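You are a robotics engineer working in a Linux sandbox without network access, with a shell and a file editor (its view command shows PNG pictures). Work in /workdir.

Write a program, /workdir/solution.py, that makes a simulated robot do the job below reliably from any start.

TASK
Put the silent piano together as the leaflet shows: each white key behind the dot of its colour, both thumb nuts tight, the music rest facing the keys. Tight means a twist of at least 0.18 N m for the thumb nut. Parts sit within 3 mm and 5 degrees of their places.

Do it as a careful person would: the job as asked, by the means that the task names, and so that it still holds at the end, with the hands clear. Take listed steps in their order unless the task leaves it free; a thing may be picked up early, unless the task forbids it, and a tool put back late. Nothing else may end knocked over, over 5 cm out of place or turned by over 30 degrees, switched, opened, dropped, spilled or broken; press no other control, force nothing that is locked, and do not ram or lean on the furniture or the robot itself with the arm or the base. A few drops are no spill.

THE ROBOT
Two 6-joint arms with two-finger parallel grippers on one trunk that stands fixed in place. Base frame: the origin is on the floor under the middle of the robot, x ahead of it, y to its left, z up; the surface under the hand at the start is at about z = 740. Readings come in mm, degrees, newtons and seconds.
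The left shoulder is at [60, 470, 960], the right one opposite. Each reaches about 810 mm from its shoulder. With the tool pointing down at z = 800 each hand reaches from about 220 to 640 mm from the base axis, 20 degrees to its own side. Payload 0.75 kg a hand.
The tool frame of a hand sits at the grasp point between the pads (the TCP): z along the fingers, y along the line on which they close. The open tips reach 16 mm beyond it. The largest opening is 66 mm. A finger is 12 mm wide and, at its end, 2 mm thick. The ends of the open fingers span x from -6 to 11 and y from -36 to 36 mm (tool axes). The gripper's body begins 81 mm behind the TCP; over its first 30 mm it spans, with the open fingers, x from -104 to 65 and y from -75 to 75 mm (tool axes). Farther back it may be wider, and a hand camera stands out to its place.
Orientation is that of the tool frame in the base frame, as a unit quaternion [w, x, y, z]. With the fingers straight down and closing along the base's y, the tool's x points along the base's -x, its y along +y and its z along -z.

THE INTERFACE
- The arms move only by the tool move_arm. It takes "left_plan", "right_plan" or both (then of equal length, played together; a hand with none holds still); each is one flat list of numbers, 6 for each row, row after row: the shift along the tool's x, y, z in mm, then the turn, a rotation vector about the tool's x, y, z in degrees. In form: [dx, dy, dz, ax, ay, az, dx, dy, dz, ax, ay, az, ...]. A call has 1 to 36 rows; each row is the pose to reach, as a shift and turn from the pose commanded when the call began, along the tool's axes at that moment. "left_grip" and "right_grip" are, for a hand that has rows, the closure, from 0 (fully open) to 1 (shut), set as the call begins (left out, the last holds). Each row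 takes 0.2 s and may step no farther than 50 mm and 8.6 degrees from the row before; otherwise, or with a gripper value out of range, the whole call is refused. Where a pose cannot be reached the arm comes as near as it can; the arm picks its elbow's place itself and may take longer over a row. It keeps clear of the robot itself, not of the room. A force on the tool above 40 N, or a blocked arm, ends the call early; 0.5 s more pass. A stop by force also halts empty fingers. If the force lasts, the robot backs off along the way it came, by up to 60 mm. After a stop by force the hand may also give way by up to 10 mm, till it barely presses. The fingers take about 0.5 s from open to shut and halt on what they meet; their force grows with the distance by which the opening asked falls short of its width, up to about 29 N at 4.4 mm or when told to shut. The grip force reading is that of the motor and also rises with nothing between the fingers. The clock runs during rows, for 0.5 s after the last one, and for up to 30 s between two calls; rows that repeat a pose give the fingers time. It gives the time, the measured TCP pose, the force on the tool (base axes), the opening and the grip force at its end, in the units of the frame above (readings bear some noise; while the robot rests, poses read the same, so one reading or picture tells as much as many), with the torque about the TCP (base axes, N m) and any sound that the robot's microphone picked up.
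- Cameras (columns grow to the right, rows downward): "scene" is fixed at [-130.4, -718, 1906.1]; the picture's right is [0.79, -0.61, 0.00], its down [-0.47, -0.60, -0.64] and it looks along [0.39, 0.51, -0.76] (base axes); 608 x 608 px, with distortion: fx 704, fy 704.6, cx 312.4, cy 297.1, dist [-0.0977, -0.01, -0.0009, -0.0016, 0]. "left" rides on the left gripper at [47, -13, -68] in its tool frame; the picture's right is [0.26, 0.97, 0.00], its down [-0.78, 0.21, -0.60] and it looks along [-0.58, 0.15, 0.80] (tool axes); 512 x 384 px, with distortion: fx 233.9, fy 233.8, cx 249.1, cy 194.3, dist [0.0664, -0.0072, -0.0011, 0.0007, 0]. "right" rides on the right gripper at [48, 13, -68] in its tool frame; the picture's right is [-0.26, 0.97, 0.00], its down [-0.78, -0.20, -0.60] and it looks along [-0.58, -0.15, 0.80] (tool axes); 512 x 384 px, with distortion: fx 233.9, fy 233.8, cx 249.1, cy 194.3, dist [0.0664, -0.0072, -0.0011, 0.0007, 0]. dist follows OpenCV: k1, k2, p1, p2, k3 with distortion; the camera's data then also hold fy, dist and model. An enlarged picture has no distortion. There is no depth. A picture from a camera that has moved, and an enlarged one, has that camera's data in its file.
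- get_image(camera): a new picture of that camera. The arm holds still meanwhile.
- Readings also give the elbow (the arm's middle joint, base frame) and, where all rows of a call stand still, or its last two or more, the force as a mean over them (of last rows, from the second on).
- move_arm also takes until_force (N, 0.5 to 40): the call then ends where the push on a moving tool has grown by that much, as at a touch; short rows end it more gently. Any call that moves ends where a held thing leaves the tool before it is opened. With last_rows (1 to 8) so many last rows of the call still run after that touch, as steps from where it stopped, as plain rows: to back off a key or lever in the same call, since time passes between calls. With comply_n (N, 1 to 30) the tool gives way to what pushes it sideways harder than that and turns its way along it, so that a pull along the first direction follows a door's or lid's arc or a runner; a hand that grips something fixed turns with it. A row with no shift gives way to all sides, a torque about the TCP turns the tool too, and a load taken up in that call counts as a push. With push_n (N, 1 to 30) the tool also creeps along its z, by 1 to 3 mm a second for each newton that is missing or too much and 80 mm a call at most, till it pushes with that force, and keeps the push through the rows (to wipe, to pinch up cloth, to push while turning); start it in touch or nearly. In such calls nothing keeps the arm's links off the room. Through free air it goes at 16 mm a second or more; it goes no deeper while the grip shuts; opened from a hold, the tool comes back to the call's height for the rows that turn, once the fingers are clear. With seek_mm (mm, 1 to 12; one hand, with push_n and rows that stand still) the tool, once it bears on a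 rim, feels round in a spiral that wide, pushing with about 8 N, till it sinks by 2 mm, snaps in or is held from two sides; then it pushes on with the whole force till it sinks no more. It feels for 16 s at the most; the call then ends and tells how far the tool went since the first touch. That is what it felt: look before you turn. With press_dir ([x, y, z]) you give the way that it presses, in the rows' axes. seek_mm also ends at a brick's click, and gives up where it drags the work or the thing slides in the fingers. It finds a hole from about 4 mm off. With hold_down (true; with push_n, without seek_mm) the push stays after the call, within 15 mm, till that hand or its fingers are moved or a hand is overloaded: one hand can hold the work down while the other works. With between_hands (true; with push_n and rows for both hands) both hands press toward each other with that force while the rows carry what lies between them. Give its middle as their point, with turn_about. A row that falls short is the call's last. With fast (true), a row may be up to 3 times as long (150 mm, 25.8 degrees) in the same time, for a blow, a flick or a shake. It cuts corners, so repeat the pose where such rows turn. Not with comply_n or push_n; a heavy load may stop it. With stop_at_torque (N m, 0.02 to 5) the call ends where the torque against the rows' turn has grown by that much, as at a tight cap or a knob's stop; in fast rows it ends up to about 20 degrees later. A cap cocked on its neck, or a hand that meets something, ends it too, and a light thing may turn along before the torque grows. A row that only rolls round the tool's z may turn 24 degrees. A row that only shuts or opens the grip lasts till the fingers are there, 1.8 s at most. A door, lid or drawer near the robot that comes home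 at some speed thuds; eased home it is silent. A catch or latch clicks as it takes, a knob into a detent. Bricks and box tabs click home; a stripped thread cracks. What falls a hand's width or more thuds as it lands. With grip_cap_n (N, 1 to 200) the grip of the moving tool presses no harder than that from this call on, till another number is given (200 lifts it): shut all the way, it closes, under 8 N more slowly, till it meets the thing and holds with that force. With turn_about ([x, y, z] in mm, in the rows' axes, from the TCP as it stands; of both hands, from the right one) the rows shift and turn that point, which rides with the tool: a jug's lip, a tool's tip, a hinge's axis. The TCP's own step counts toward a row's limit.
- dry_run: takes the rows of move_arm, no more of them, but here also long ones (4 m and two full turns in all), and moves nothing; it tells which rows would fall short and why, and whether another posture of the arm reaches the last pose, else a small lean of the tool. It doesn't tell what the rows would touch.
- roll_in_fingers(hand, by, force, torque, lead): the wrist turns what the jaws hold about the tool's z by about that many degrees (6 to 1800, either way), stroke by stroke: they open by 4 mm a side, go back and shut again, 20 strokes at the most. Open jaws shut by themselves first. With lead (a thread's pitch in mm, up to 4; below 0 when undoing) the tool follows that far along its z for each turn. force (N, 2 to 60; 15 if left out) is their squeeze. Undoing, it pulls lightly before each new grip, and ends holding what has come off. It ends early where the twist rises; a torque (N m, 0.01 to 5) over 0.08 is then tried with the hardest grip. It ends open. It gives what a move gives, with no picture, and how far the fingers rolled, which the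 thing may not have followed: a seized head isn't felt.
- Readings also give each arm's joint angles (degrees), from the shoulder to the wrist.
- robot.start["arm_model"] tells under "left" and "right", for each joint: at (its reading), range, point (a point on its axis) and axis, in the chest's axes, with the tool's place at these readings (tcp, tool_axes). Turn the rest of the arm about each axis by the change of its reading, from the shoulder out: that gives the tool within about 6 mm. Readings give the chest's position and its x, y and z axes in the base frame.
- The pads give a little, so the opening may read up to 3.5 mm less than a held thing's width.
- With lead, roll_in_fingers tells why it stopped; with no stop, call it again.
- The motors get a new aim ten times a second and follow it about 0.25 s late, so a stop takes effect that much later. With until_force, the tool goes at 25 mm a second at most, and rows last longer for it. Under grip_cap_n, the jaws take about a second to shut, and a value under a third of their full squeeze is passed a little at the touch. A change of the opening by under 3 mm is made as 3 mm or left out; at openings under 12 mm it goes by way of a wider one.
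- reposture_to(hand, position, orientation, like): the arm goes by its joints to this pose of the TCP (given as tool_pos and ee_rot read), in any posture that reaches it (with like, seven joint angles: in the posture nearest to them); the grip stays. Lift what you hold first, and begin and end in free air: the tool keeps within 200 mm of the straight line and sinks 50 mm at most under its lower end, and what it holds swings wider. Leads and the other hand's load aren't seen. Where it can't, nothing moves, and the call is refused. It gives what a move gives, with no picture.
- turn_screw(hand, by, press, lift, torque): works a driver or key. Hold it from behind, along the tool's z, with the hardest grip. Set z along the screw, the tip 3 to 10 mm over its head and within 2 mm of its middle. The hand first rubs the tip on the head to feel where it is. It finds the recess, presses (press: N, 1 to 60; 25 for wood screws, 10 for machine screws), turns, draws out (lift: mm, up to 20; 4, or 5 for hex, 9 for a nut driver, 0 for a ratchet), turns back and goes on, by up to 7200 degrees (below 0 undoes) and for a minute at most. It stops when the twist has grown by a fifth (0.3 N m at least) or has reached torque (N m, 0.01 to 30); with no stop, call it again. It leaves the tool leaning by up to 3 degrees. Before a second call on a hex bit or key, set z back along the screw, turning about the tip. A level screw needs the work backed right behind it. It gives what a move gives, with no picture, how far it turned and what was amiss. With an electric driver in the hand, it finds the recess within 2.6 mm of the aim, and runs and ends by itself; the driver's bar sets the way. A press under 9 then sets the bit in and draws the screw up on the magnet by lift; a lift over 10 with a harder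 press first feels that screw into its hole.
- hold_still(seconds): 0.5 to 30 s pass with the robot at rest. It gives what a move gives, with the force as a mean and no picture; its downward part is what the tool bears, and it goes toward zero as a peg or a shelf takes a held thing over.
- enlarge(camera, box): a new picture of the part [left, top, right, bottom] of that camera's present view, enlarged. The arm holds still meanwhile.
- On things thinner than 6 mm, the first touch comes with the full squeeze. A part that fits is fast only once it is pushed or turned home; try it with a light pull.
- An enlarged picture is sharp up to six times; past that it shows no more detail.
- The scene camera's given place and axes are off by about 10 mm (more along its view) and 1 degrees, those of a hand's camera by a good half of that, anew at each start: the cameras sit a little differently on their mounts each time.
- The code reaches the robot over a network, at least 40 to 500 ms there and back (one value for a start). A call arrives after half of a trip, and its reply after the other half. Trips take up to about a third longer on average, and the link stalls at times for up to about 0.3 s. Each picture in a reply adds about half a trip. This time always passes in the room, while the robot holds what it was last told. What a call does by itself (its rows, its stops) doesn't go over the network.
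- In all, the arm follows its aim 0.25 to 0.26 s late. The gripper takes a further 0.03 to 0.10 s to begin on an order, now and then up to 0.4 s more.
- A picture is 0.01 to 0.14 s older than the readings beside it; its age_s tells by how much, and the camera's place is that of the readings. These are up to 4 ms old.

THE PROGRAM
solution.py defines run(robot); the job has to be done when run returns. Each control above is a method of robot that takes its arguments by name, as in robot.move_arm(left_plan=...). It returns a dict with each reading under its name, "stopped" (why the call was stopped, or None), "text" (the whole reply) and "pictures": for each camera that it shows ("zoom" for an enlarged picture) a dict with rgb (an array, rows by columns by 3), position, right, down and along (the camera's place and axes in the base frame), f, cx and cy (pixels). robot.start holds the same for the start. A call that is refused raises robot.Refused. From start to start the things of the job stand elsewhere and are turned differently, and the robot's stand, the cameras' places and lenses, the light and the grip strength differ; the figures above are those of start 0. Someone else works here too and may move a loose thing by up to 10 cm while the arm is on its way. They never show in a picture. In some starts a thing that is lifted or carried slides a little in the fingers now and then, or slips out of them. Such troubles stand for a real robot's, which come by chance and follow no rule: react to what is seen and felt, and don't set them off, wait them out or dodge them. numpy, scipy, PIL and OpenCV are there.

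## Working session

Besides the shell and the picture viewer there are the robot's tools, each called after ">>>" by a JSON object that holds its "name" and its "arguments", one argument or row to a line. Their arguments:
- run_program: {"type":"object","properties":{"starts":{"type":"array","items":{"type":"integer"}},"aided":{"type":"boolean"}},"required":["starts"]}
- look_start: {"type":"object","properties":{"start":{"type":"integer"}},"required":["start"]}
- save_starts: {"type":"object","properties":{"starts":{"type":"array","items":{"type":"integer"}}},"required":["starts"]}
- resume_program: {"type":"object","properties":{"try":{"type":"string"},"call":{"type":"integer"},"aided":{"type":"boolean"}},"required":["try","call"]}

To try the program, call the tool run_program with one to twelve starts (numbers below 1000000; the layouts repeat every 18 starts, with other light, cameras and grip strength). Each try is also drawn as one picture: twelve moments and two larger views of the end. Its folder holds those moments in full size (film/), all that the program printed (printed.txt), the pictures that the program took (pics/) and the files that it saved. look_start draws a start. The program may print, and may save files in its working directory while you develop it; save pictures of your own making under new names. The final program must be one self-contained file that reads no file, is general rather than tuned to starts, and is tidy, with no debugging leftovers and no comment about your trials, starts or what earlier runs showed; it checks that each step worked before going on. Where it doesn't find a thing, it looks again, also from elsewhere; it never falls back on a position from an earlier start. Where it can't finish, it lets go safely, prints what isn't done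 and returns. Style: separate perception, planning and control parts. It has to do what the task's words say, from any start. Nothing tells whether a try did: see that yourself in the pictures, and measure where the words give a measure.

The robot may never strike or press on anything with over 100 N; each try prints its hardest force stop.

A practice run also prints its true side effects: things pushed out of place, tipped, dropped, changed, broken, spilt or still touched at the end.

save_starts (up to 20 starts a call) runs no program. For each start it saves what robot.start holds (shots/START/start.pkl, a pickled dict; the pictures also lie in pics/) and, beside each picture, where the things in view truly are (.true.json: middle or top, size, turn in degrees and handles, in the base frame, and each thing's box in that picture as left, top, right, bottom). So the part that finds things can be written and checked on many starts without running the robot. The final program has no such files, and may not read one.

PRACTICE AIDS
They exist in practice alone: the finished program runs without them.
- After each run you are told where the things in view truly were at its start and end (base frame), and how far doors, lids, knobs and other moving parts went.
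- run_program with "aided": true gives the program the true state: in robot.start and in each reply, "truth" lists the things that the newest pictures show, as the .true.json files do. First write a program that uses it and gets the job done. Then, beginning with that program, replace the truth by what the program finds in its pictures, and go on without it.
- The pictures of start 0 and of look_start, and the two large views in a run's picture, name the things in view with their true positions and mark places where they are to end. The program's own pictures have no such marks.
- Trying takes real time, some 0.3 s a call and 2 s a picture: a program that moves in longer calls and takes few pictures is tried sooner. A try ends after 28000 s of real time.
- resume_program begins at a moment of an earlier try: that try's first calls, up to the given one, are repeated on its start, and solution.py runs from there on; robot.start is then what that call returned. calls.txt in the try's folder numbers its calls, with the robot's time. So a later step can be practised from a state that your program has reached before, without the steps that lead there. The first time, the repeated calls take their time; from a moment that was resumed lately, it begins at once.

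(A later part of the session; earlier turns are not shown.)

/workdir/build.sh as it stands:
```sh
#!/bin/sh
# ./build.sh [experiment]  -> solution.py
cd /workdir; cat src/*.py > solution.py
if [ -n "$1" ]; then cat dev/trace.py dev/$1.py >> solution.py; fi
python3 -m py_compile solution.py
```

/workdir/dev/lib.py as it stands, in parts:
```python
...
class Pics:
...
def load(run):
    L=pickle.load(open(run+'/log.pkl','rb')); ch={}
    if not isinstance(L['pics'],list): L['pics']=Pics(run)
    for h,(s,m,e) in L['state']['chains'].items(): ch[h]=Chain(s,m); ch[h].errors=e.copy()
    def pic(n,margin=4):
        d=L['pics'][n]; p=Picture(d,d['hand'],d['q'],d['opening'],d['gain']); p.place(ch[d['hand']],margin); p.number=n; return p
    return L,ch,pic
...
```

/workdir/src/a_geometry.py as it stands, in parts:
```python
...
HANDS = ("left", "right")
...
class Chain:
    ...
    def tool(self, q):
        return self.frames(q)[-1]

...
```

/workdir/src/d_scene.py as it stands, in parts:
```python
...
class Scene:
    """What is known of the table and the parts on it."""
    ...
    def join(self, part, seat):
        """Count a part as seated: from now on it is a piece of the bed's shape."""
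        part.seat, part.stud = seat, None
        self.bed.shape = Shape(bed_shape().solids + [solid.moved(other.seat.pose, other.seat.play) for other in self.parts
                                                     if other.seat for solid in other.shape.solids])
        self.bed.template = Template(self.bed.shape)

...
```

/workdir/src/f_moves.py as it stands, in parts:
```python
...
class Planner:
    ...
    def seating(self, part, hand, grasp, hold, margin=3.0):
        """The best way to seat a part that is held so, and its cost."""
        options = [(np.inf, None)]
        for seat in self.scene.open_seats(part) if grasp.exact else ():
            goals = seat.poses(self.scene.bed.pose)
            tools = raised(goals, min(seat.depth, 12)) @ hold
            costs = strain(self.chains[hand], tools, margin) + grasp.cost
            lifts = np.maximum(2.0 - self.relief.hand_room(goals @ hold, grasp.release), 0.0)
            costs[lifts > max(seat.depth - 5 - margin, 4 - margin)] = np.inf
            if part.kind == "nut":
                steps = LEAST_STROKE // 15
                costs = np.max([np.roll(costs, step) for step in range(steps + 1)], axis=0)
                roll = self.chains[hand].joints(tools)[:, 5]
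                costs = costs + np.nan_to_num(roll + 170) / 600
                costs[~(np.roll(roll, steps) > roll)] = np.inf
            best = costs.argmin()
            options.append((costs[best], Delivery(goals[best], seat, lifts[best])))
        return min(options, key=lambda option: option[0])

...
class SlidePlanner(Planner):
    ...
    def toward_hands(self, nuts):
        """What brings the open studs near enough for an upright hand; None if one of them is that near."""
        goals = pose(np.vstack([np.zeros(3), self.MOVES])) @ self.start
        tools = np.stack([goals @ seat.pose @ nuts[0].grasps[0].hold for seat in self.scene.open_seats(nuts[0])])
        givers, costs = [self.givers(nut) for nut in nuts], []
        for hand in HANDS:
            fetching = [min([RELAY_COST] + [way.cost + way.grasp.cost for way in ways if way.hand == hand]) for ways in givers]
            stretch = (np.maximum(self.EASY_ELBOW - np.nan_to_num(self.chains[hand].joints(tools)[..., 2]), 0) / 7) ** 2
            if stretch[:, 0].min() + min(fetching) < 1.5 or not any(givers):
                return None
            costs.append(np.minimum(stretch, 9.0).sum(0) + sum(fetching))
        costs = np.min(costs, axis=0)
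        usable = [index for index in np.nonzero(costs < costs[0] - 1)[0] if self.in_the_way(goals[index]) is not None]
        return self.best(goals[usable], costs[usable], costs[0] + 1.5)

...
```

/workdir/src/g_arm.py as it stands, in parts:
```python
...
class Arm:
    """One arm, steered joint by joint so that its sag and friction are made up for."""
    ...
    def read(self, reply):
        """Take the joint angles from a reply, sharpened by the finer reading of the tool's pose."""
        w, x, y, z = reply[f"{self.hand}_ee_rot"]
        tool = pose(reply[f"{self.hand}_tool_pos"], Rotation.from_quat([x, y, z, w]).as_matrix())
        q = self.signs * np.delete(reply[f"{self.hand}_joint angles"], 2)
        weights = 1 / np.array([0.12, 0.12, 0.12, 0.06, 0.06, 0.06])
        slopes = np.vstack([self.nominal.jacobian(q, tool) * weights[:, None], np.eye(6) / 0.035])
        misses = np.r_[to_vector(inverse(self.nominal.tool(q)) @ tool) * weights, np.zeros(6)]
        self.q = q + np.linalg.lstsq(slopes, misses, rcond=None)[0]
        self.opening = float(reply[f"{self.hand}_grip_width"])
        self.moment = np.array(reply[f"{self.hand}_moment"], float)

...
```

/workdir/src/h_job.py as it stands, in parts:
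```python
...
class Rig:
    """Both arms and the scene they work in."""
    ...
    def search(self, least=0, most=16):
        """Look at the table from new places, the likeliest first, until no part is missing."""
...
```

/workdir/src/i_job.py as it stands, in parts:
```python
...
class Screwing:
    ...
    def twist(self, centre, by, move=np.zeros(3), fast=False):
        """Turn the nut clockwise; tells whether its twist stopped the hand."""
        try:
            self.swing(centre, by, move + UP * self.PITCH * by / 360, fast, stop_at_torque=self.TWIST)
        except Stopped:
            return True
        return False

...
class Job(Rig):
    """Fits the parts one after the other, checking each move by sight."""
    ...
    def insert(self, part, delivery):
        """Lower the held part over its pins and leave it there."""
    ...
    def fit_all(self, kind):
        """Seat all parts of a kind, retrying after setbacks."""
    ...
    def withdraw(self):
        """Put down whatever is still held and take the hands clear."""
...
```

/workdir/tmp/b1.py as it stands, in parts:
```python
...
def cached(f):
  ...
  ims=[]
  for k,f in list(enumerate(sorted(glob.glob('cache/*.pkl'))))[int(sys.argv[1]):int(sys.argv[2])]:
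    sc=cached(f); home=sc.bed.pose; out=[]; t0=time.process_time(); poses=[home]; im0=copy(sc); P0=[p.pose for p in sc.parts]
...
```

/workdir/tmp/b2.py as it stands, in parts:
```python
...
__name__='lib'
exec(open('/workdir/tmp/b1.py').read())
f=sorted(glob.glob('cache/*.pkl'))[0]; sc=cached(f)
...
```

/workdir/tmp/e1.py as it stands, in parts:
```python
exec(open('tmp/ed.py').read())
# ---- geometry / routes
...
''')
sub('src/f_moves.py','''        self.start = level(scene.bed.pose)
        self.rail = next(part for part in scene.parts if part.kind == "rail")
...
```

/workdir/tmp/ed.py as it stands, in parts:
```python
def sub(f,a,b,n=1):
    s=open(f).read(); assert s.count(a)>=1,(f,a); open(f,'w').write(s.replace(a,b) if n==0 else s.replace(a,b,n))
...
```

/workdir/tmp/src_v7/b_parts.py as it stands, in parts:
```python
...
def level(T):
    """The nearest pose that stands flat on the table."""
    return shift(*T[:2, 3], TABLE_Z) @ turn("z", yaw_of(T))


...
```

View /workdir/tmp/v.png

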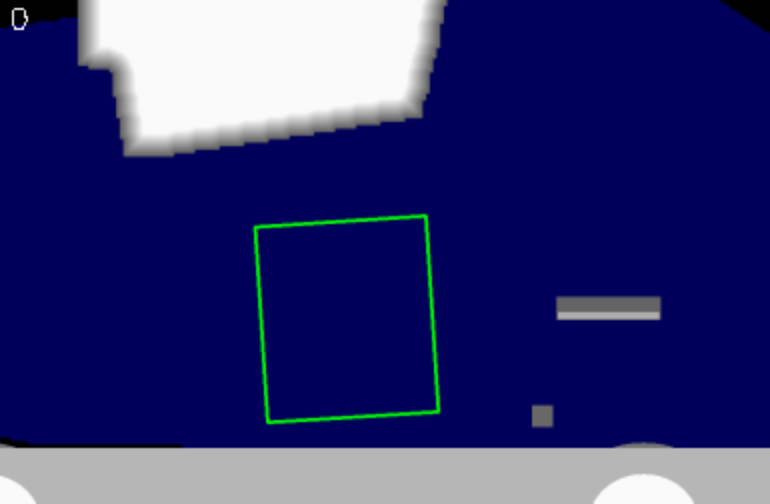

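```bash
cd /workdir && cat > tmp/e2.py <<'E'
exec(open('tmp/ed.py').read())
sub('src/f_moves.py','np.nonzero(costs < costs[0] - 1)[0]','np.nonzero(costs < costs[0] - 0.4)[0]')
sub('src/f_moves.py','costs = costs + np.nan_to_num(roll + 170) / 600','costs = costs + np.nan_to_num(roll + 170) / 600 + 2.5 * bool(grasp.tilt)')
E
python3 tmp/e2.py; (python3 tmp/b1.py 0 9 > tmp/o1.txt 2>&1 &  python3 tmp/b1.py 9 18 > tmp/o2.txt 2>&1; wait); cat tmp/o1.txt tmp/o2.txt | cut -c1-330
```

```text
0 [364 -45] -86 4s nut r t0 e86 | relay [ 251 -451]->[ 381 -420] | SLIDE[ -15 -105] r x-60/12 e56-88 c0.7 | nut r t0 e64 | SLIDE[  4 105] r x-80/12 e84-51 c0.5 | rest r t15 e71
1 [435  54] -84 3s nut l t0 e76 | SLIDE[-45 -30] l x-20/12 e66-71 c0.2 | nut r t0 e60 | SLIDE[23 30] l x-40/12 e77-78 c-0.0 | rest r t42 e47
2 [ 530 -147] -86 5s clear [ 330 -327]->[ 459 -420] | SLIDE[-105  -75] r x-20/30 e50-96 c0.6 | nut r t0 e64 | nut r t0 e97 | SLIDE[83 75] r x-20/12 e90-46 c0.2 | rest r t30 e54
3 [454 -91] -91 3s nut r t0 e74 | SLIDE[-75 -90] r x-40/12 e48-92 c0.3 | nut r t0 e64 | SLIDE[53 90] r x-60/12 e88-50 c-0.1 | rest r t15 e63
4 [ 524 -158] -90 3s nut r t0 e63 | SLIDE[-90 -60] r x-20/12 e46-89 c0.4 | nut r t0 e60 | SLIDE[68 60] r x-20/12 e89-56 c0.1 | rest r t15 e53
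5 [424 -98] -85 4s nut r t0 e81 | SLIDE[-45 -60] r x-40/12 e62-88 c0.2 | nut r t0 e60 | SLIDE[23 60] r x-60/12 e84-63 c-0.0 | rest r t15 e72
6 [461 -91] -91 3s nut r t0 e72 | SLIDE[-75 -90] r x-40/22 e57-97 c0.4 | nut r t0 e61 | SLIDE[53 90] r x-60/12 e86-46 c0.0 | rest r t15 e60
7 [ 508 -147] -86 3s nut r t0 e60 | SLIDE[-75 -75] r x-20/22 e53-91 c0.5 | nut r t0 e61 | SLIDE[53 75] r x-40/12 e84-50 c-0.1 | rest r t15 e51
8 [499 -48] -84 8s clear [ 332 -292]->[ 433 -420] | clear [ 319 -221]->[ 511 -392] | SLIDE[ -75 -165] r x40/30 e49-98 c1.7 | nut r t0 e61 | nut r t0 e94 | SLIDE[ 53 165] r x0/30 e95-50 c1.2 | rest r t42 e51
9 [530 -61] -89 10s clear [ 356 -271]->[ 485 -392] | clear [ 335 -167]->[ 433 -420] | SLIDE[-120 -150] r x20/38 e47-106 c2.0 | nut r t0 e101 | nut r t0 e64 | SLIDE[ 98 150] r x0/38 e104-52 c1.3 | rest r t42 e47
10 [488   5] -89 14s clear [ 318 -165]->[ 459 -392] | clear [ 319 -212]->[ 511 -392] | clear [ 330 -344]->[ 355 -420] | SLIDE[ -75 -210] r x80/22 e52-105 c1.6 | nut r t0 e100 | nut r t0 e62 | SLIDE[ 53 210] r x20/30 e103-52 c1.4 | rest r t42 e49
11 [ 515 -163] -86 3s nut r t0 e62 | SLIDE[-75 -60] r x-20/12 e48-86 c0.3 | nut r t0 e60 | SLIDE[53 60] r x-40/12 e83-53 c0.1 | rest r t15 e54
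12 [366  44] 84 4s nut r t0 e85 | clear [ 315 -227]->[ 355 -308] | SLIDE[ -15 -150] r x-80/12 e91-123 c0.7 | nut r t0 e63 | SLIDE[  4 150] l x80/12 e74-109 c0.5 | rest r t15 e70
13 [402 -89] -89 3s nut r t0 e87 | SLIDE[-30 -75] r x-80/12 e52-82 c0.3 | nut r t0 e61 | SLIDE[ 8 75] r x-80/12 e82-59 c0.4 | rest r t15 e76
14 [537  53] -87 9s SLIDE[-105  180] l x-60/30 e52-105 c1.8 | relay [351 -60]->[355   0] | nut l t0 e100 | relay [ 331 -119]->[355   0] | nut l t0 e61 | SLIDE[  83 -180] l x0/38 e103-53 c1.4 | relay [ 399 -276]->[ 381 -112] | rest l t42 e48
15 [361 -63] -90 2s nut r t0 e92 | SLIDE[-30 -75] r x-80/12 e56-85 c0.3 | nut r t0 e62 | SLIDE[ 8 75] r x-80/12 e85-62 c0.4 | rest r t15 e80
16 [443 -95] -86 3s nut r t0 e75 | SLIDE[ -30 -105] r x-80/22 e52-86 c0.6 | nut r t0 e61 | SLIDE[  8 105] r x-80/12 e80-47 c0.5 | rest r t15 e65
17 [501 -90] -93 5s nut r t0 e59 | clear [ 396 -353]->[ 459 -420] | SLIDE[ -75 -135] r x-40/30 e50-97 c1.0 | nut r t0 e61 | SLIDE[ 53 135] r x-60/30 e95-53 c0.6 | rest r t30 e61
```

```bash
cd /workdir && ls runs | sed 's/_.*//' | sort | uniq -c | tr '\n' ' '; python3 - <<'E'
import re,glob
for f in sorted(glob.glob('runs/01[1-6]_*/notes.txt')):
    L=open(f).read().split('\n'); cur=None; out=[]
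    for i,l in enumerate(L):
        m=re.search(r'\] (FETCH|INSERT|SET DOWN) (\w+ \w+)',l)
        if m: cur=m.group(1)[:3]+':'+m.group(2).split()[0][:5]+m.group(2).split()[1][:1]
        if 'TROUBLE' in l and 'left the tool' in l: out.append(cur+'@'+l.split()[0][1:]+l.split('TROUBLE in ')[1].split()[0][:3])
    if L and len(L)>200: print(f[5:-10],' '.join(out))
E
```

```text
      1 002       1 003       1 004       1 005       1 006       2 007       4 008       2 009       4 010       3 011       4 012       4 013      12 014       9 015      12 016 013_start9 
014_start0 INS:blackk@246ins FET:blackk@339fet
014_start1 
014_start10 
014_start11 INS:bluek@157ins INS:tealk@216ins
014_start2 SET:blackk@279set
014_start3 INS:blackk@260ins
014_start4 SET:purplk@187set
014_start5 
014_start7 
014_start9 INS:greenk@95ins INS:keyr@491ins FET:thumbn@735fet
016_start0 INS:yellok@84ins INS:blackk@282ins INS:blackk@296ins INS:blackk@376ins SET:blackk@436set
016_start10 INS:thumbn@461swe INS:thumbn@505swe
016_start12 
016_start13 INS:pinkk@223ins
016_start14 
016_start15 INS:thumbn@500swe
016_start16 INS:orangk@97ins INS:redk@248ins
016_start17 INS:greenk@130ins
016_start3 
016_start6 INS:purplk@99ins
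016_start8 SET:orangk@135set SET:blackk@338set
016_start9 INS:blackk@315ins SET:keyr@410set INS:thumbn@646loo
```

```bash
cd /workdir && grep -l -i "class .*Robot\|mock" tmp/*.py dev/*.py; cat > tmp/mock.py <<'E'
import sys; ARGS=sys.argv[1:]; __name__='lib'
exec(open('/workdir/tmp/b1.py').read())
START=pickle.load(open('runs/016_start3/log.pkl','rb'))['start']
class Mock:
    class Refused(Exception): pass
    def __init__(s):
        s.start=START; s.cmd={}; s.width={h:66.0 for h in HANDS}; s.q={}; s.t=0; s.n=0
    def reply(s,stopped=None):
        r={'stopped':stopped,'clock':s.t}
        for h,a in s.job.arms.items():
            q=s.q.get(h,a.q); T=a.nominal.tool(q); x,y,z,w=Rotation.from_matrix(T[:3,:3]).as_quat()
            r.update({h+'_ee_rot':[w,x,y,z],h+'_tool_pos':T[:3,3],h+'_joint angles':np.insert(a.signs*q,2,0),h+'_grip_width':s.width[h],h+'_moment':[0,0,s.torque(h)]})
        return r
    def torque(s,h):
        sc=s.job.screwing; return 0.4*(sc is not None and sc.height<0.3 and s.width[h]<26)
    def reposture_to(s,hand,position,orientation,like): return s.reply()
    def move_arm(s,**k):
        h=[h for h in HANDS if h+'_plan' in k][0]; a=s.job.arms[h]; rows=np.reshape(k[h+'_plan'],(-1,6)); assert np.isfinite(rows).all() and len(rows)<=36
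        s.t+=0.2*len(rows)+0.7; s.n+=1; s.q[h]=a.wanted.copy()
        if h+'_grip' in k: s.width[h]=max(66*(1-k[h+'_grip']),s.inside-1 if k[h+'_grip']==1 else 0)
        return s.reply('torque' if 'stop_at_torque' in k and s.torque(h) else None)
    def hold_still(s,**k): return s.reply()
def go(k):
    m=Mock(); job=Job(m); m.job=job; sc=cached(sorted(glob.glob('cache/*.pkl'))[k])
    for h,a in job.arms.items(): a.chain.mount,a.chain.errors,a.chain.shoulder=sc.chains[h].mount,sc.chains[h].errors,sc.chains[h].shoulder; sc.chains[h]=a.chain
    job.scene=sc; job.home=level(sc.bed.pose)
    Arm.picture=lambda s: namedtuple('P','hand q')(s.hand,s.q)
    Scene.follow_bed=Scene.confirm=lambda *a: None
    def mh(s,pic,p): p.pose=s.chains[pic.hand].tool(pic.q)@p.in_hand
    Scene.measure_hold=mh; Scene.above_seat=lambda *a: 0.0; Scene.height_on_stud=lambda s,pic,n,h: h
    Rig.search=lambda *a,**k: None
    def close_on(s,arm,part,grasp): m.inside=grasp.width; print('  close',part.name,arm.hand,grasp.tilt,'t=%d'%m.t); return _co(s,arm,part,grasp)
    Job.close_on=close_on
    def rec(s): import traceback; print('  RECOVER',traceback.format_exc().split('\n')[-2]); return _rec(s)
    Job.recover=rec
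    for kind in('nut','rest'): job.fit_all(kind); print(k,kind,'done t=%d calls %d'%(m.t,m.n),(sc.bed.pose-job.home)[:2,3], 'stroke',job.screwing.stroke)
    job.withdraw()
_co=Job.close_on; _rec=Job.recover
for k in ARGS: go(int(k))
E
timeout 500 python3 tmp/mock.py 0 14 2>&1 | tail -40
```

```text
  close thumb nut right 0 t=10
  close music rest right 15 t=181
  close key rail right 12 t=202
  close thumb nut right 0 t=223
0 nut done t=395 calls 237 [ -15. -105.] stroke 300.0
  close key rail right 12 t=405
  close music rest right 15 t=424
0 rest done t=443 calls 256 [-11.  -0.] stroke 300.0
  RECOVER NoneType: None
  close key rail left 30 t=7
  close thumb nut right 0 t=28
  close thumb nut left 0 t=53
  close thumb nut right 0 t=234
  close thumb nut left 0 t=262
14 nut done t=444 calls 250 [-105.  180.] stroke 300.0
  close key rail left 38 t=447
  close music rest right 15 t=471
  close music rest left 42 t=498
14 rest done t=521 calls 279 [-22.  -0.] stroke 300.0
  RECOVER NoneType: None
```

```bash
cd /workdir && ./build.sh e9
```

```text
(no output)
```

>>> {"name": "run_program", "arguments": {
  "starts": [18,19,20,21,22,23,25,27,28,29,34,35],
  "aided": true
}}

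```text
start 18: the program ran to its end; ended at 1571 s after 816 calls; force stops 0; side effects: none; picture: runs/017_start18/film.png
truly, at the start (base frame, mm): key bed middle [433.0, 51.0, 772.0], turned -84.0 degrees; red dot key middle [433.0, 425.0, 747.0], turned -89.0 degrees; black key middle [450.0, -223.0, 753.0], turned -89.0 degrees; orange dot key middle [418.0, 217.0, 747.0], turned -90.0 degrees; black key middle [537.0, -269.0, 753.0], turned -90.0 degrees; yellow dot key middle [418.0, 327.0, 747.0], turned -90.0 degrees; green dot key middle [460.0, -166.0, 747.0], turned -90.0 degrees; black key middle [459.0, -314.0, 753.0], turned -93.0 degrees; teal dot key middle [488.0, 553.0, 747.0], turned -123.0 degrees; black key middle [442.0, -347.0, 753.0], turned -90.0 degrees; blue dot key middle [438.0, -119.0, 747.0], turned -93.0 degrees; black key middle [472.0, -431.0, 753.0], turned -108.0 degrees; purple dot key middle [459.0, 374.0, 747.0], turned -89.0 degrees; pink dot key middle [469.0, 272.0, 747.0], turned -86.0 degrees; key rail middle [228.0, 420.0, 752.0], turned 82.0 degrees; music rest middle [284.0, -289.0, 782.0], turned -117.0 degrees
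truly, at the end (base frame, mm): key bed middle [410.0, 23.0, 772.0], turned -80.0 degrees; red dot key middle [404.0, 106.0, 771.0], turned -80.0 degrees; black key middle [446.0, 6.0, 777.0], turned -80.0 degrees; orange dot key middle [408.0, 83.0, 771.0], turned -80.0 degrees; black key middle [451.0, -21.0, 777.0], turned -80.0 degrees; yellow dot key middle [412.0, 59.0, 771.0], turned -80.0 degrees; green dot key middle [416.0, 36.0, 771.0], turned -80.0 degrees; black key middle [430.0, 100.0, 777.0], turned -80.0 degrees; teal dot key middle [420.0, 13.0, 771.0], turned -80.0 degrees; black key middle [435.0, 73.0, 777.0], turned -80.0 degrees; blue dot key middle [424.0, -10.0, 771.0], turned -80.0 degrees; black key middle [441.0, 32.0, 777.0], turned -80.0 degrees; purple dot key middle [428.0, -33.0, 771.0], turned -80.0 degrees; pink dot key middle [432.0, -56.0, 771.0], turned -80.0 degrees; key rail middle [451.0, 31.0, 796.0], turned -80.0 degrees; music rest middle [453.0, 31.0, 840.0], turned -80.0 degrees
survey 154; white 600; black 939; rail 1026; nut 1525; rest 1564; real 6711 cpu 222 pics 209 mem 239

start 19: the program ran to its end; ended at 1527 s after 777 calls; force stops 0; side effects: none; picture: runs/017_start19/film.png
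truly, at the start (base frame, mm): key bed middle [519.0, -164.0, 772.0], turned -91.0 degrees; red dot key middle [517.0, 227.0, 747.0], turned -94.0 degrees; black key middle [576.0, -418.0, 753.0], turned -87.0 degrees; orange dot key middle [533.0, 9.0, 747.0], turned -87.0 degrees; black key middle [569.0, -462.0, 753.0], turned -91.0 degrees; yellow dot key middle [563.0, 117.0, 747.0], turned -92.0 degrees; green dot key middle [575.0, -363.0, 747.0], turned -95.0 degrees; black key middle [518.0, -497.0, 753.0], turned -87.0 degrees; teal dot key middle [578.0, 314.0, 747.0], turned -84.0 degrees; black key middle [569.0, -539.0, 753.0], turned -92.0 degrees; blue dot key middle [518.0, -315.0, 747.0], turned -90.0 degrees; black key middle [554.0, -600.0, 753.0], turned -82.0 degrees; purple dot key middle [534.0, 169.0, 747.0], turned -94.0 degrees; pink dot key middle [501.0, 60.0, 747.0], turned -93.0 degrees; key rail middle [322.0, 37.0, 752.0], turned -95.0 degrees; music rest middle [355.0, -501.0, 782.0], turned -60.0 degrees
truly, at the end (base frame, mm): key bed middle [496.0, -176.0, 772.0], turned -95.0 degrees; red dot key middle [511.0, -95.0, 771.0], turned -95.0 degrees; black key middle [524.0, -229.0, 777.0], turned -95.0 degrees; orange dot key middle [509.0, -119.0, 771.0], turned -95.0 degrees; black key middle [527.0, -202.0, 777.0], turned -95.0 degrees; yellow dot key middle [507.0, -142.0, 771.0], turned -95.0 degrees; green dot key middle [505.0, -166.0, 771.0], turned -95.0 degrees; black key middle [532.0, -135.0, 777.0], turned -94.0 degrees; teal dot key middle [503.0, -189.0, 771.0], turned -95.0 degrees; black key middle [534.0, -107.0, 777.0], turned -94.0 degrees; blue dot key middle [501.0, -212.0, 771.0], turned -95.0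 degrees; black key middle [529.0, -176.0, 777.0], turned -94.0 degrees; purple dot key middle [499.0, -235.0, 771.0], turned -95.0 degrees; pink dot key middle [497.0, -259.0, 771.0], turned -95.0 degrees; key rail middle [538.0, -181.0, 796.0], turned -94.0 degrees; music rest middle [541.0, -181.0, 840.0], turned -94.0 degrees
survey 182; white 563; black 768; rail 796; nut 1472; rest 1522; real 6639 cpu 187 pics 207 mem 228

start 20: the program ran to its end; ended at 1456 s after 762 calls; force stops 0; side effects: none; picture: runs/017_start20/film.png
truly, at the start (base frame, mm): key bed middle [487.0, 10.0, 772.0], turned -89.0 degrees; red dot key middle [554.0, 399.0, 747.0], turned -101.0 degrees; black key middle [542.0, -268.0, 753.0], turned -90.0 degrees; orange dot key middle [575.0, 179.0, 747.0], turned -92.0 degrees; black key middle [543.0, -312.0, 753.0], turned -90.0 degrees; yellow dot key middle [516.0, 285.0, 747.0], turned -89.0 degrees; green dot key middle [515.0, -229.0, 747.0], turned -87.0 degrees; black key middle [543.0, -349.0, 753.0], turned -95.0 degrees; teal dot key middle [445.0, 540.0, 747.0], turned 96.0 degrees; black key middle [487.0, -402.0, 753.0], turned -96.0 degrees; blue dot key middle [532.0, -150.0, 747.0], turned -93.0 degrees; black key middle [578.0, -469.0, 753.0], turned -96.0 degrees; purple dot key middle [509.0, 330.0, 747.0], turned -90.0 degrees; pink dot key middle [629.0, 230.0, 747.0], turned -89.0 degrees; key rail middle [340.0, 302.0, 752.0], turned -93.0 degrees; music rest middle [334.0, -342.0, 782.0], turned -81.0 degrees
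truly, at the end (base frame, mm): key bed middle [445.0, -13.0, 772.0], turned -89.0 degrees; red dot key middle [452.0, 69.0, 771.0], turned -89.0 degrees; black key middle [478.0, -64.0, 777.0], turned -89.0 degrees; orange dot key middle [452.0, 45.0, 771.0], turned -89.0 degrees; black key middle [478.0, -37.0, 777.0], turned -89.0 degrees; yellow dot key middle [452.0, 22.0, 771.0], turned -89.0 degrees; green dot key middle [453.0, -2.0, 771.0], turned -89.0 degrees; black key middle [477.0, 59.0, 777.0], turned -89.0 degrees; teal dot key middle [453.0, -25.0, 771.0], turned -89.0 degrees; black key middle [478.0, -10.0, 777.0], turned -89.0 degrees; blue dot key middle [454.0, -49.0, 771.0], turned -89.0 degrees; black key middle [477.0, 31.0, 777.0], turned -89.0 degrees; purple dot key middle [454.0, -72.0, 771.0], turned -89.0 degrees; pink dot key middle [454.0, -96.0, 771.0], turned -89.0 degrees; key rail middle [488.0, -14.0, 796.0], turned -89.0 degrees; music rest middle [490.0, -13.0, 840.0], turned -88.0 degrees
survey 158; white 511; black 770; rail 807; nut 1298; rest 1449; real 6396 cpu 171 pics 199 mem 228

start 21: the program ran to its end; ended at 1479 s after 785 calls; force stops 0; side effects: none; picture: runs/017_start21/film.png
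truly, at the start (base frame, mm): key bed middle [365.0, -41.0, 772.0], turned -86.0 degrees; red dot key middle [433.0, 327.0, 747.0], turned -88.0 degrees; black key middle [379.0, -326.0, 753.0], turned -89.0 degrees; orange dot key middle [408.0, 136.0, 747.0], turned -90.0 degrees; black key middle [445.0, -373.0, 753.0], turned -89.0 degrees; yellow dot key middle [430.0, 236.0, 747.0], turned -91.0 degrees; green dot key middle [435.0, -276.0, 747.0], turned -88.0 degrees; black key middle [422.0, -405.0, 753.0], turned -88.0 degrees; teal dot key middle [541.0, 385.0, 747.0], turned -97.0 degrees; black key middle [455.0, -446.0, 753.0], turned -91.0 degrees; blue dot key middle [427.0, -222.0, 747.0], turned -91.0 degrees; black key middle [567.0, -491.0, 753.0], turned -94.0 degrees; purple dot key middle [417.0, 281.0, 747.0], turned -90.0 degrees; pink dot key middle [426.0, 179.0, 747.0], turned -90.0 degrees; key rail middle [241.0, 233.0, 752.0], turned -94.0 degrees; music rest middle [258.0, -447.0, 782.0], turned -75.0 degrees
truly, at the end (base frame, mm): key bed middle [365.0, -41.0, 772.0], turned -86.0 degrees; red dot key middle [368.0, 42.0, 771.0], turned -86.0 degrees; black key middle [399.0, -62.0, 777.0], turned -86.0 degrees; orange dot key middle [369.0, 18.0, 771.0], turned -86.0 degrees; black key middle [398.0, -35.0, 777.0], turned -86.0 degrees; yellow dot key middle [371.0, -5.0, 771.0], turned -86.0 degrees; green dot key middle [372.0, -28.0, 771.0], turned -86.0 degrees; black key middle [401.0, -89.0, 777.0], turned -86.0 degrees; teal dot key middle [374.0, -52.0, 771.0], turned -87.0 degrees; black key middle [393.0, 33.0, 777.0], turned -86.0 degrees; blue dot key middle [375.0, -75.0, 771.0], turned -86.0 degrees; black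 key middle [394.0, 6.0, 777.0], turned -87.0 degrees; purple dot key middle [377.0, -99.0, 771.0], turned -86.0 degrees; pink dot key middle [379.0, -122.0, 771.0], turned -86.0 degrees; key rail middle [408.0, -37.0, 796.0], turned -86.0 degrees; music rest middle [410.0, -38.0, 840.0], turned -86.0 degrees
survey 152; white 507; black 694; rail 792; nut 1436; rest 1472; real 6470 cpu 163 pics 217 mem 241

start 22: the program ran to its end; ended at 1277 s after 691 calls; force stops 1, the hardest at 45 N; side effects: none; picture: runs/017_start22/film.png
truly, at the start (base frame, mm): key bed middle [512.0, -149.0, 772.0], turned -86.0 degrees; red dot key middle [528.0, 262.0, 747.0], turned -90.0 degrees; black key middle [528.0, -423.0, 753.0], turned -95.0 degrees; orange dot key middle [518.0, 17.0, 747.0], turned -90.0 degrees; black key middle [498.0, -469.0, 753.0], turned -91.0 degrees; yellow dot key middle [513.0, 137.0, 747.0], turned -93.0 degrees; green dot key middle [492.0, -364.0, 747.0], turned -87.0 degrees; black key middle [532.0, -508.0, 753.0], turned -91.0 degrees; teal dot key middle [591.0, 333.0, 747.0], turned 79.0 degrees; black key middle [537.0, -551.0, 753.0], turned -92.0 degrees; blue dot key middle [518.0, -315.0, 747.0], turned -90.0 degrees; black key middle [622.0, -624.0, 753.0], turned -66.0 degrees; purple dot key middle [518.0, 181.0, 747.0], turned -90.0 degrees; pink dot key middle [535.0, 71.0, 747.0], turned -95.0 degrees; key rail middle [349.0, 197.0, 752.0], turned -95.0 degrees; music rest middle [374.0, -576.0, 782.0], turned -72.0 degrees
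truly, at the end (base frame, mm): key bed middle [492.0, -163.0, 772.0], turned -88.0 degrees; red dot key middle [498.0, -80.0, 771.0], turned -88.0 degrees; black key middle [525.0, -158.0, 777.0], turned -88.0 degrees; orange dot key middle [499.0, -104.0, 771.0], turned -88.0 degrees; black key middle [527.0, -212.0, 777.0], turned -88.0 degrees; yellow dot key middle [500.0, -127.0, 771.0], turned -88.0 degrees; green dot key middle [501.0, -151.0, 771.0], turned -88.0 degrees; black key middle [523.0, -89.0, 777.0], turned -88.0 degrees; teal dot key middle [501.0, -174.0, 771.0], turned -88.0 degrees; black key middle [526.0, -185.0, 777.0], turned -88.0 degrees; blue dot key middle [502.0, -198.0, 771.0], turned -88.0 degrees; black key middle [524.0, -117.0, 777.0], turned -88.0 degrees; purple dot key middle [503.0, -221.0, 771.0], turned -88.0 degrees; pink dot key middle [503.0, -245.0, 771.0], turned -88.0 degrees; key rail middle [535.0, -161.0, 796.0], turned -88.0 degrees; music rest middle [537.0, -161.0, 840.0], turned -88.0 degrees
survey 159; white 523; black 751; rail 792; nut 1223; rest 1271; real 5719 cpu 143 pics 182 mem 231

start 23: the program ran to its end; ended at 2001 s after 893 calls; force stops 0; side effects: none; picture: runs/017_start23/film.png
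truly, at the start (base frame, mm): key bed middle [495.0, -91.0, 772.0], turned -93.0 degrees; red dot key middle [523.0, 276.0, 747.0], turned -89.0 degrees; black key middle [605.0, -375.0, 753.0], turned -93.0 degrees; orange dot key middle [518.0, 67.0, 747.0], turned -90.0 degrees; black key middle [573.0, -411.0, 753.0], turned -92.0 degrees; yellow dot key middle [543.0, 175.0, 747.0], turned -86.0 degrees; green dot key middle [558.0, -320.0, 747.0], turned -91.0 degrees; black key middle [561.0, -463.0, 753.0], turned -89.0 degrees; teal dot key middle [677.0, 339.0, 747.0], turned -97.0 degrees; black key middle [566.0, -494.0, 753.0], turned -90.0 degrees; blue dot key middle [503.0, -250.0, 747.0], turned -90.0 degrees; black key middle [505.0, -561.0, 753.0], turned -108.0 degrees; purple dot key middle [518.0, 231.0, 747.0], turned -90.0 degrees; pink dot key middle [450.0, 120.0, 747.0], turned -86.0 degrees; key rail middle [342.0, 290.0, 752.0], turned 79.0 degrees; music rest middle [333.0, -448.0, 782.0], turned -95.0 degrees
truly, at the end (base frame, mm): key bed middle [482.0, -109.0, 772.0], turned -95.0 degrees; red dot key middle [523.0, 276.0, 747.0], turned -89.0 degrees; black key middle [605.0, -375.0, 753.0], turned -93.0 degrees; orange dot key middle [518.0, 67.0, 747.0], turned -90.0 degrees; black key middle [573.0, -411.0, 753.0], turned -92.0 degrees; yellow dot key middle [543.0, 175.0, 747.0], turned -86.0 degrees; green dot key middle [492.0, -99.0, 771.0], turned -95.0 degrees; black key middle [561.0, -463.0, 753.0], turned -89.0 degrees; teal dot key middle [677.0, 339.0, 747.0], turned -97.0 degrees; black key middle [566.0, -494.0, 753.0], turned -90.0 degrees; blue dot key middle [488.0, -145.0, 771.0], turned -96.0 degrees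; black key middle [505.0, -561.0, 753.0], turned -108.0 degrees; purple dot key middle [518.0, 231.0, 747.0], turned -90.0 degrees; pink dot key middle [461.0, 97.0, 747.0], turned -84.0 degrees; key rail middle [525.0, -112.0, 796.0], turned -95.0 degrees; music rest middle [527.0, -113.0, 840.0], turned -95.0 degrees
survey 236; white FAILED (6 left) the red key has moved 1003; black FAILED (5 left) the red key isn't where it was 1461; rail 1521; nut 1951; rest 1999; 2073, in go
    arm.follow(way, 22.0 if load else 36.0, **(arm.closure(opening) if opening else {}))
    ~~~~~~~~~~^^^^^^^^^^^^^^^^^^^^^^^^^^^^^^^^^^^^^^^^^^^^^^^^^^^^^^^^^^^^^^^^^^^^^^^^^^
  File "solution.py", line 1998, in follow
    self.play(self.aims(self.paced(np.vstack([self.wanted, way]), pace)), **options)
    ~~~~~~~~~^^^^^^^^^^^^^^^^^^^^^^^^^^^^^^^^^^^^^^^^^^^^^^^^^^^^^^^^^^^^^^^^^^^^^^^
  File "solution.py", line 1962, in play
    reply = self.robot.move_arm(**{f"{self.hand}_plan": plan}, **options)
  File "solution.py", line 2710, in f
    if LOG.get('clock', 0) > CAP[0]: raise TimeoutError('cap')
                                     ^^^^^^^^^^^^^^^^^^^^^^^^^
TimeoutError: cap

real 6038 cpu 362 pics 286 mem 271

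start 25: the program ran to its end; ended at 1797 s after 864 calls; force stops 0; side effects: none; picture: runs/017_start25/film.png
truly, at the start (base frame, mm): key bed middle [533.0, 50.0, 772.0], turned -87.0 degrees; red dot key middle [453.0, 428.0, 747.0], turned -92.0 degrees; black key middle [543.0, -227.0, 753.0], turned -93.0 degrees; orange dot key middle [507.0, 212.0, 747.0], turned -90.0 degrees; black key middle [583.0, -268.0, 753.0], turned -91.0 degrees; yellow dot key middle [534.0, 310.0, 747.0], turned -94.0 degrees; green dot key middle [518.0, -175.0, 747.0], turned -90.0 degrees; black key middle [565.0, -306.0, 753.0], turned -86.0 degrees; teal dot key middle [484.0, 579.0, 747.0], turned 145.0 degrees; black key middle [542.0, -347.0, 753.0], turned -90.0 degrees; blue dot key middle [567.0, -119.0, 747.0], turned -89.0 degrees; black key middle [572.0, -415.0, 753.0], turned -101.0 degrees; purple dot key middle [524.0, 372.0, 747.0], turned -85.0 degrees; pink dot key middle [569.0, 258.0, 747.0], turned -89.0 degrees; key rail middle [353.0, 219.0, 752.0], turned -89.0 degrees; music rest middle [395.0, -277.0, 782.0], turned -80.0 degrees
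truly, at the end (base frame, mm): key bed middle [515.0, 82.0, 772.0], turned -97.0 degrees; red dot key middle [533.0, 164.0, 771.0], turned -97.0 degrees; black key middle [556.0, 151.0, 777.0], turned -97.0 degrees; orange dot key middle [530.0, 140.0, 771.0], turned -97.0 degrees; black key middle [553.0, 123.0, 777.0], turned -97.0 degrees; yellow dot key middle [528.0, 117.0, 771.0], turned -97.0 degrees; green dot key middle [525.0, 94.0, 771.0], turned -97.0 degrees; black key middle [542.0, 29.0, 777.0], turned -97.0 degrees; teal dot key middle [522.0, 70.0, 771.0], turned -97.0 degrees; black key middle [545.0, 56.0, 777.0], turned -97.0 degrees; blue dot key middle [519.0, 47.0, 771.0], turned -97.0 degrees; black key middle [548.0, 82.0, 777.0], turned -97.0 degrees; purple dot key middle [516.0, 24.0, 771.0], turned -97.0 degrees; pink dot key middle [513.0, 0.0, 771.0], turned -97.0 degrees; key rail middle [558.0, 78.0, 796.0], turned -97.0 degrees; music rest middle [559.0, 79.0, 840.0], turned -97.0 degrees
survey 136; white 534; black 914; rail 963; nut 1628; rest 1789; real 7920 cpu 197 pics 221 mem 228

start 27: the program ran to its end; ended at 1388 s after 693 calls; force stops 0; side effects: none; picture: runs/017_start27/film.png
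truly, at the start (base frame, mm): key bed middle [532.0, -149.0, 772.0], turned -87.0 degrees; red dot key middle [514.0, 239.0, 747.0], turned -90.0 degrees; black key middle [552.0, -424.0, 753.0], turned -92.0 degrees; orange dot key middle [444.0, 32.0, 747.0], turned -84.0 degrees; black key middle [536.0, -464.0, 753.0], turned -90.0 degrees; yellow dot key middle [518.0, 127.0, 747.0], turned -90.0 degrees; green dot key middle [509.0, -380.0, 747.0], turned -93.0 degrees; black key middle [531.0, -513.0, 753.0], turned -87.0 degrees; teal dot key middle [509.0, 324.0, 747.0], turned -67.0 degrees; black key middle [519.0, -561.0, 753.0], turned -90.0 degrees; blue dot key middle [602.0, -324.0, 747.0], turned -95.0 degrees; black key middle [446.0, -613.0, 753.0], turned -98.0 degrees; purple dot key middle [563.0, 169.0, 747.0], turned -90.0 degrees; pink dot key middle [560.0, 86.0, 747.0], turned -89.0 degrees; key rail middle [343.0, 198.0, 752.0], turned -86.0 degrees; music rest middle [355.0, -489.0, 782.0], turned -96.0 degrees
truly, at the end (base frame, mm): key bed middle [503.0, -158.0, 772.0], turned -87.0 degrees; red dot key middle [508.0, -75.0, 771.0], turned -87.0 degrees; black key middle [536.0, -153.0, 777.0], turned -87.0 degrees; orange dot key middle [509.0, -99.0, 771.0], turned -87.0 degrees; black key middle [533.0, -84.0, 777.0], turned -87.0 degrees; yellow dot key middle [510.0, -122.0, 771.0], turned -87.0 degrees; green dot key middle [512.0, -146.0, 771.0], turned -87.0 degrees; black key middle [535.0, -112.0, 777.0], turned -87.0 degrees; teal dot key middle [513.0, -169.0, 771.0], turned -87.0 degrees; black key middle [538.0, -180.0, 777.0], turned -88.0 degrees; blue dot key middle [514.0, -193.0, 771.0], turned -87.0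 degrees; black key middle [539.0, -206.0, 777.0], turned -87.0 degrees; purple dot key middle [515.0, -216.0, 771.0], turned -87.0 degrees; pink dot key middle [516.0, -240.0, 771.0], turned -87.0 degrees; key rail middle [546.0, -156.0, 796.0], turned -88.0 degrees; music rest middle [548.0, -156.0, 840.0], turned -88.0 degrees
survey 186; white 594; black 847; rail 918; nut 1330; rest 1382; real 5506 cpu 149 pics 185 mem 232

start 28: the program ran to its end; ended at 1380 s after 703 calls; force stops 0; side effects: none; picture: runs/017_start28/film.png
truly, at the start (base frame, mm): key bed middle [402.0, -89.0, 772.0], turned -89.0 degrees; red dot key middle [447.0, 284.0, 747.0], turned -93.0 degrees; black key middle [478.0, -369.0, 753.0], turned -89.0 degrees; orange dot key middle [400.0, 68.0, 747.0], turned -93.0 degrees; black key middle [474.0, -411.0, 753.0], turned -90.0 degrees; yellow dot key middle [445.0, 182.0, 747.0], turned -93.0 degrees; green dot key middle [450.0, -324.0, 747.0], turned -94.0 degrees; black key middle [474.0, -453.0, 753.0], turned -95.0 degrees; teal dot key middle [443.0, 439.0, 747.0], turned 129.0 degrees; black key middle [443.0, -507.0, 753.0], turned -90.0 degrees; blue dot key middle [480.0, -253.0, 747.0], turned -87.0 degrees; black key middle [439.0, -555.0, 753.0], turned -99.0 degrees; purple dot key middle [418.0, 231.0, 747.0], turned -90.0 degrees; pink dot key middle [491.0, 124.0, 747.0], turned -94.0 degrees; key rail middle [224.0, 247.0, 752.0], turned -89.0 degrees; music rest middle [273.0, -464.0, 782.0], turned -109.0 degrees
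truly, at the end (base frame, mm): key bed middle [386.0, -101.0, 772.0], turned -91.0 degrees; red dot key middle [396.0, -18.0, 771.0], turned -91.0 degrees; black key middle [419.0, -56.0, 777.0], turned -91.0 degrees; orange dot key middle [395.0, -42.0, 771.0], turned -91.0 degrees; black key middle [419.0, -98.0, 777.0], turned -91.0 degrees; yellow dot key middle [395.0, -65.0, 771.0], turned -91.0 degrees; green dot key middle [394.0, -89.0, 771.0], turned -91.0 degrees; black key middle [419.0, -124.0, 777.0], turned -91.0 degrees; teal dot key middle [394.0, -112.0, 771.0], turned -91.0 degrees; black key middle [419.0, -151.0, 777.0], turned -91.0 degrees; blue dot key middle [394.0, -136.0, 771.0], turned -91.0 degrees; black key middle [420.0, -28.0, 777.0], turned -91.0 degrees; purple dot key middle [394.0, -159.0, 771.0], turned -91.0 degrees; pink dot key middle [393.0, -183.0, 771.0], turned -91.0 degrees; key rail middle [429.0, -102.0, 796.0], turned -90.0 degrees; music rest middle [431.0, -102.0, 840.0], turned -90.0 degrees
survey 146; white 632; black 829; rail 893; nut 1320; rest 1375; real 5839 cpu 170 pics 186 mem 249

start 29: the program ran to its end; ended at 1896 s after 1021 calls; force stops 0; side effects: none; picture: runs/017_start29/film.png
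truly, at the start (base frame, mm): key bed middle [361.0, -64.0, 772.0], turned -90.0 degrees; red dot key middle [436.0, 325.0, 747.0], turned -93.0 degrees; black key middle [432.0, -296.0, 753.0], turned -92.0 degrees; orange dot key middle [427.0, 90.0, 747.0], turned 88.0 degrees; black key middle [427.0, -349.0, 753.0], turned -102.0 degrees; yellow dot key middle [435.0, 231.0, 747.0], turned -90.0 degrees; green dot key middle [457.0, -259.0, 747.0], turned 90.0 degrees; black key middle [492.0, -404.0, 753.0], turned -90.0 degrees; teal dot key middle [329.0, 439.0, 747.0], turned -95.0 degrees; black key middle [422.0, -455.0, 753.0], turned -88.0 degrees; blue dot key middle [418.0, -215.0, 747.0], turned -90.0 degrees; black key middle [415.0, -541.0, 753.0], turned -84.0 degrees; purple dot key middle [418.0, 281.0, 747.0], turned -90.0 degrees; pink dot key middle [431.0, 159.0, 747.0], turned -92.0 degrees; key rail middle [248.0, 238.0, 752.0], turned -96.0 degrees; music rest middle [259.0, -443.0, 782.0], turned -100.0 degrees
truly, at the end (base frame, mm): key bed middle [348.0, -88.0, 772.0], turned -92.0 degrees; red dot key middle [359.0, -6.0, 771.0], turned -91.0 degrees; black key middle [383.0, -44.0, 777.0], turned -92.0 degrees; orange dot key middle [359.0, -30.0, 771.0], turned -92.0 degrees; black key middle [381.0, -86.0, 777.0], turned -92.0 degrees; yellow dot key middle [358.0, -53.0, 771.0], turned -92.0 degrees; green dot key middle [357.0, -77.0, 771.0], turned -92.0 degrees; black key middle [383.0, -17.0, 777.0], turned -92.0 degrees; teal dot key middle [357.0, -100.0, 771.0], turned -92.0 degrees; black key middle [379.0, -140.0, 777.0], turned -92.0 degrees; blue dot key middle [356.0, -124.0, 771.0], turned -92.0 degrees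; black key middle [380.0, -113.0, 777.0], turned -92.0 degrees; purple dot key middle [355.0, -147.0, 771.0], turned -92.0 degrees; pink dot key middle [354.0, -171.0, 771.0], turned -92.0 degrees; key rail middle [391.0, -90.0, 796.0], turned -91.0 degrees; music rest middle [393.0, -90.0, 840.0], turned -92.0 degrees
survey 264; white 1192; black 1347; rail 1406; nut 1840; rest 1890; real 7118 cpu 270 pics 276 mem 258

start 34: the program ran to its end; ended at 1240 s after 654 calls; force stops 0; side effects: none; picture: runs/017_start34/film.png
truly, at the start (base frame, mm): key bed middle [512.0, -154.0, 772.0], turned -85.0 degrees; red dot key middle [518.0, 225.0, 747.0], turned -90.0 degrees; black key middle [542.0, -418.0, 753.0], turned -90.0 degrees; orange dot key middle [521.0, 29.0, 747.0], turned -90.0 degrees; black key middle [539.0, -471.0, 753.0], turned -88.0 degrees; yellow dot key middle [518.0, 139.0, 747.0], turned -92.0 degrees; green dot key middle [560.0, -375.0, 747.0], turned -94.0 degrees; black key middle [519.0, -511.0, 753.0], turned -90.0 degrees; teal dot key middle [474.0, 395.0, 747.0], turned 150.0 degrees; black key middle [673.0, -551.0, 753.0], turned -93.0 degrees; blue dot key middle [518.0, -315.0, 747.0], turned -90.0 degrees; black key middle [499.0, -629.0, 753.0], turned -79.0 degrees; purple dot key middle [518.0, 181.0, 747.0], turned -90.0 degrees; pink dot key middle [516.0, 75.0, 747.0], turned -87.0 degrees; key rail middle [341.0, 124.0, 752.0], turned -95.0 degrees; music rest middle [331.0, -543.0, 782.0], turned -89.0 degrees
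truly, at the end (base frame, mm): key bed middle [487.0, -165.0, 772.0], turned -87.0 degrees; red dot key middle [492.0, -82.0, 771.0], turned -87.0 degrees; black key middle [520.0, -160.0, 777.0], turned -87.0 degrees; orange dot key middle [493.0, -106.0, 771.0], turned -87.0 degrees; black key middle [523.0, -213.0, 777.0], turned -87.0 degrees; yellow dot key middle [494.0, -129.0, 771.0], turned -87.0 degrees; green dot key middle [495.0, -153.0, 771.0], turned -87.0 degrees; black key middle [521.0, -187.0, 777.0], turned -87.0 degrees; teal dot key middle [496.0, -176.0, 771.0], turned -87.0 degrees; black key middle [517.0, -91.0, 777.0], turned -87.0 degrees; blue dot key middle [497.0, -200.0, 771.0], turned -87.0 degrees; black key middle [518.0, -118.0, 777.0], turned -87.0 degrees; purple dot key middle [498.0, -223.0, 771.0], turned -87.0 degrees; pink dot key middle [500.0, -246.0, 771.0], turned -87.0 degrees; key rail middle [530.0, -162.0, 796.0], turned -87.0 degrees; music rest middle [532.0, -162.0, 840.0], turned -87.0 degrees
survey 198; white 633; black 784; rail 816; nut 1187; rest 1234; real 4827 cpu 157 pics 175 mem 229

start 35: the program ran to its end; ended at 2003 s after 930 calls; force stops 1, the hardest at 40 N; side effects: none; picture: runs/017_start35/film.png
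truly, at the start (base frame, mm): key bed middle [534.0, -53.0, 772.0], turned -88.0 degrees; red dot key middle [518.0, 325.0, 747.0], turned -90.0 degrees; black key middle [521.0, -312.0, 753.0], turned -88.0 degrees; orange dot key middle [541.0, 129.0, 747.0], turned -92.0 degrees; black key middle [587.0, -362.0, 753.0], turned -85.0 degrees; yellow dot key middle [580.0, 226.0, 747.0], turned -86.0 degrees; green dot key middle [545.0, -271.0, 747.0], turned -92.0 degrees; black key middle [561.0, -405.0, 753.0], turned -88.0 degrees; teal dot key middle [605.0, 461.0, 747.0], turned 140.0 degrees; black key middle [521.0, -447.0, 753.0], turned -84.0 degrees; blue dot key middle [520.0, -214.0, 747.0], turned -90.0 degrees; black key middle [553.0, -531.0, 753.0], turned -97.0 degrees; purple dot key middle [587.0, 281.0, 747.0], turned -89.0 degrees; pink dot key middle [517.0, 173.0, 747.0], turned -91.0 degrees; key rail middle [338.0, 229.0, 752.0], turned 85.0 degrees; music rest middle [344.0, -452.0, 782.0], turned -115.0 degrees
truly, at the end (base frame, mm): key bed middle [503.0, -88.0, 772.0], turned -93.0 degrees; red dot key middle [516.0, -6.0, 771.0], turned -93.0 degrees; black key middle [534.0, -140.0, 777.0], turned -93.0 degrees; orange dot key middle [514.0, -30.0, 771.0], turned -93.0 degrees; black key middle [536.0, -86.0, 777.0], turned -93.0 degrees; yellow dot key middle [513.0, -53.0, 771.0], turned -93.0 degrees; green dot key middle [512.0, -77.0, 771.0], turned -93.0 degrees; black key middle [535.0, -113.0, 777.0], turned -93.0 degrees; teal dot key middle [511.0, -100.0, 771.0], turned -93.0 degrees; black key middle [538.0, -45.0, 777.0], turned -93.0 degrees; blue dot key middle [510.0, -124.0, 771.0], turned -93.0 degrees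; black key middle [540.0, -17.0, 777.0], turned -93.0 degrees; purple dot key middle [509.0, -147.0, 771.0], turned -93.0 degrees; pink dot key middle [508.0, -171.0, 771.0], turned -93.0 degrees; key rail middle [547.0, -89.0, 796.0], turned -93.0 degrees; music rest middle [344.0, -452.0, 782.0], turned -115.0 degrees
survey 189; white 681; black 946; rail 1017; try: r = f(self, *a, **k)
             ~^^^^^^^^^^^^^^^
  File "solution.py", line 2085, in look_from
    picture = self.lenses[arm.hand] = arm.picture()
                                      ~~~~~~~~~~~^^
  File "solution.py", line 2721, in picture
    p = _picture(self, *a, **k); p.number = LOG['pics'] - 1
  File "solution.py", line 1922, in picture
    data = self.robot.enlarge(camera=self.hand, box=self.WHOLE_PICTURE)["pictures"]["zoom"]
           ~~~~~~~~~~~~~~~~~~^^^^^^^^^^^^^^^^^^^^^^^^^^^^^^^^^^^^^^^^^^
  File "solution.py", line 2710, in f
    if LOG.get('clock', 0) > CAP[0]: raise TimeoutError('cap')
                                     ^^^^^^^^^^^^^^^^^^^^^^^^^
TimeoutError: cap

real 7647 cpu 237 pics 266 mem 245
```

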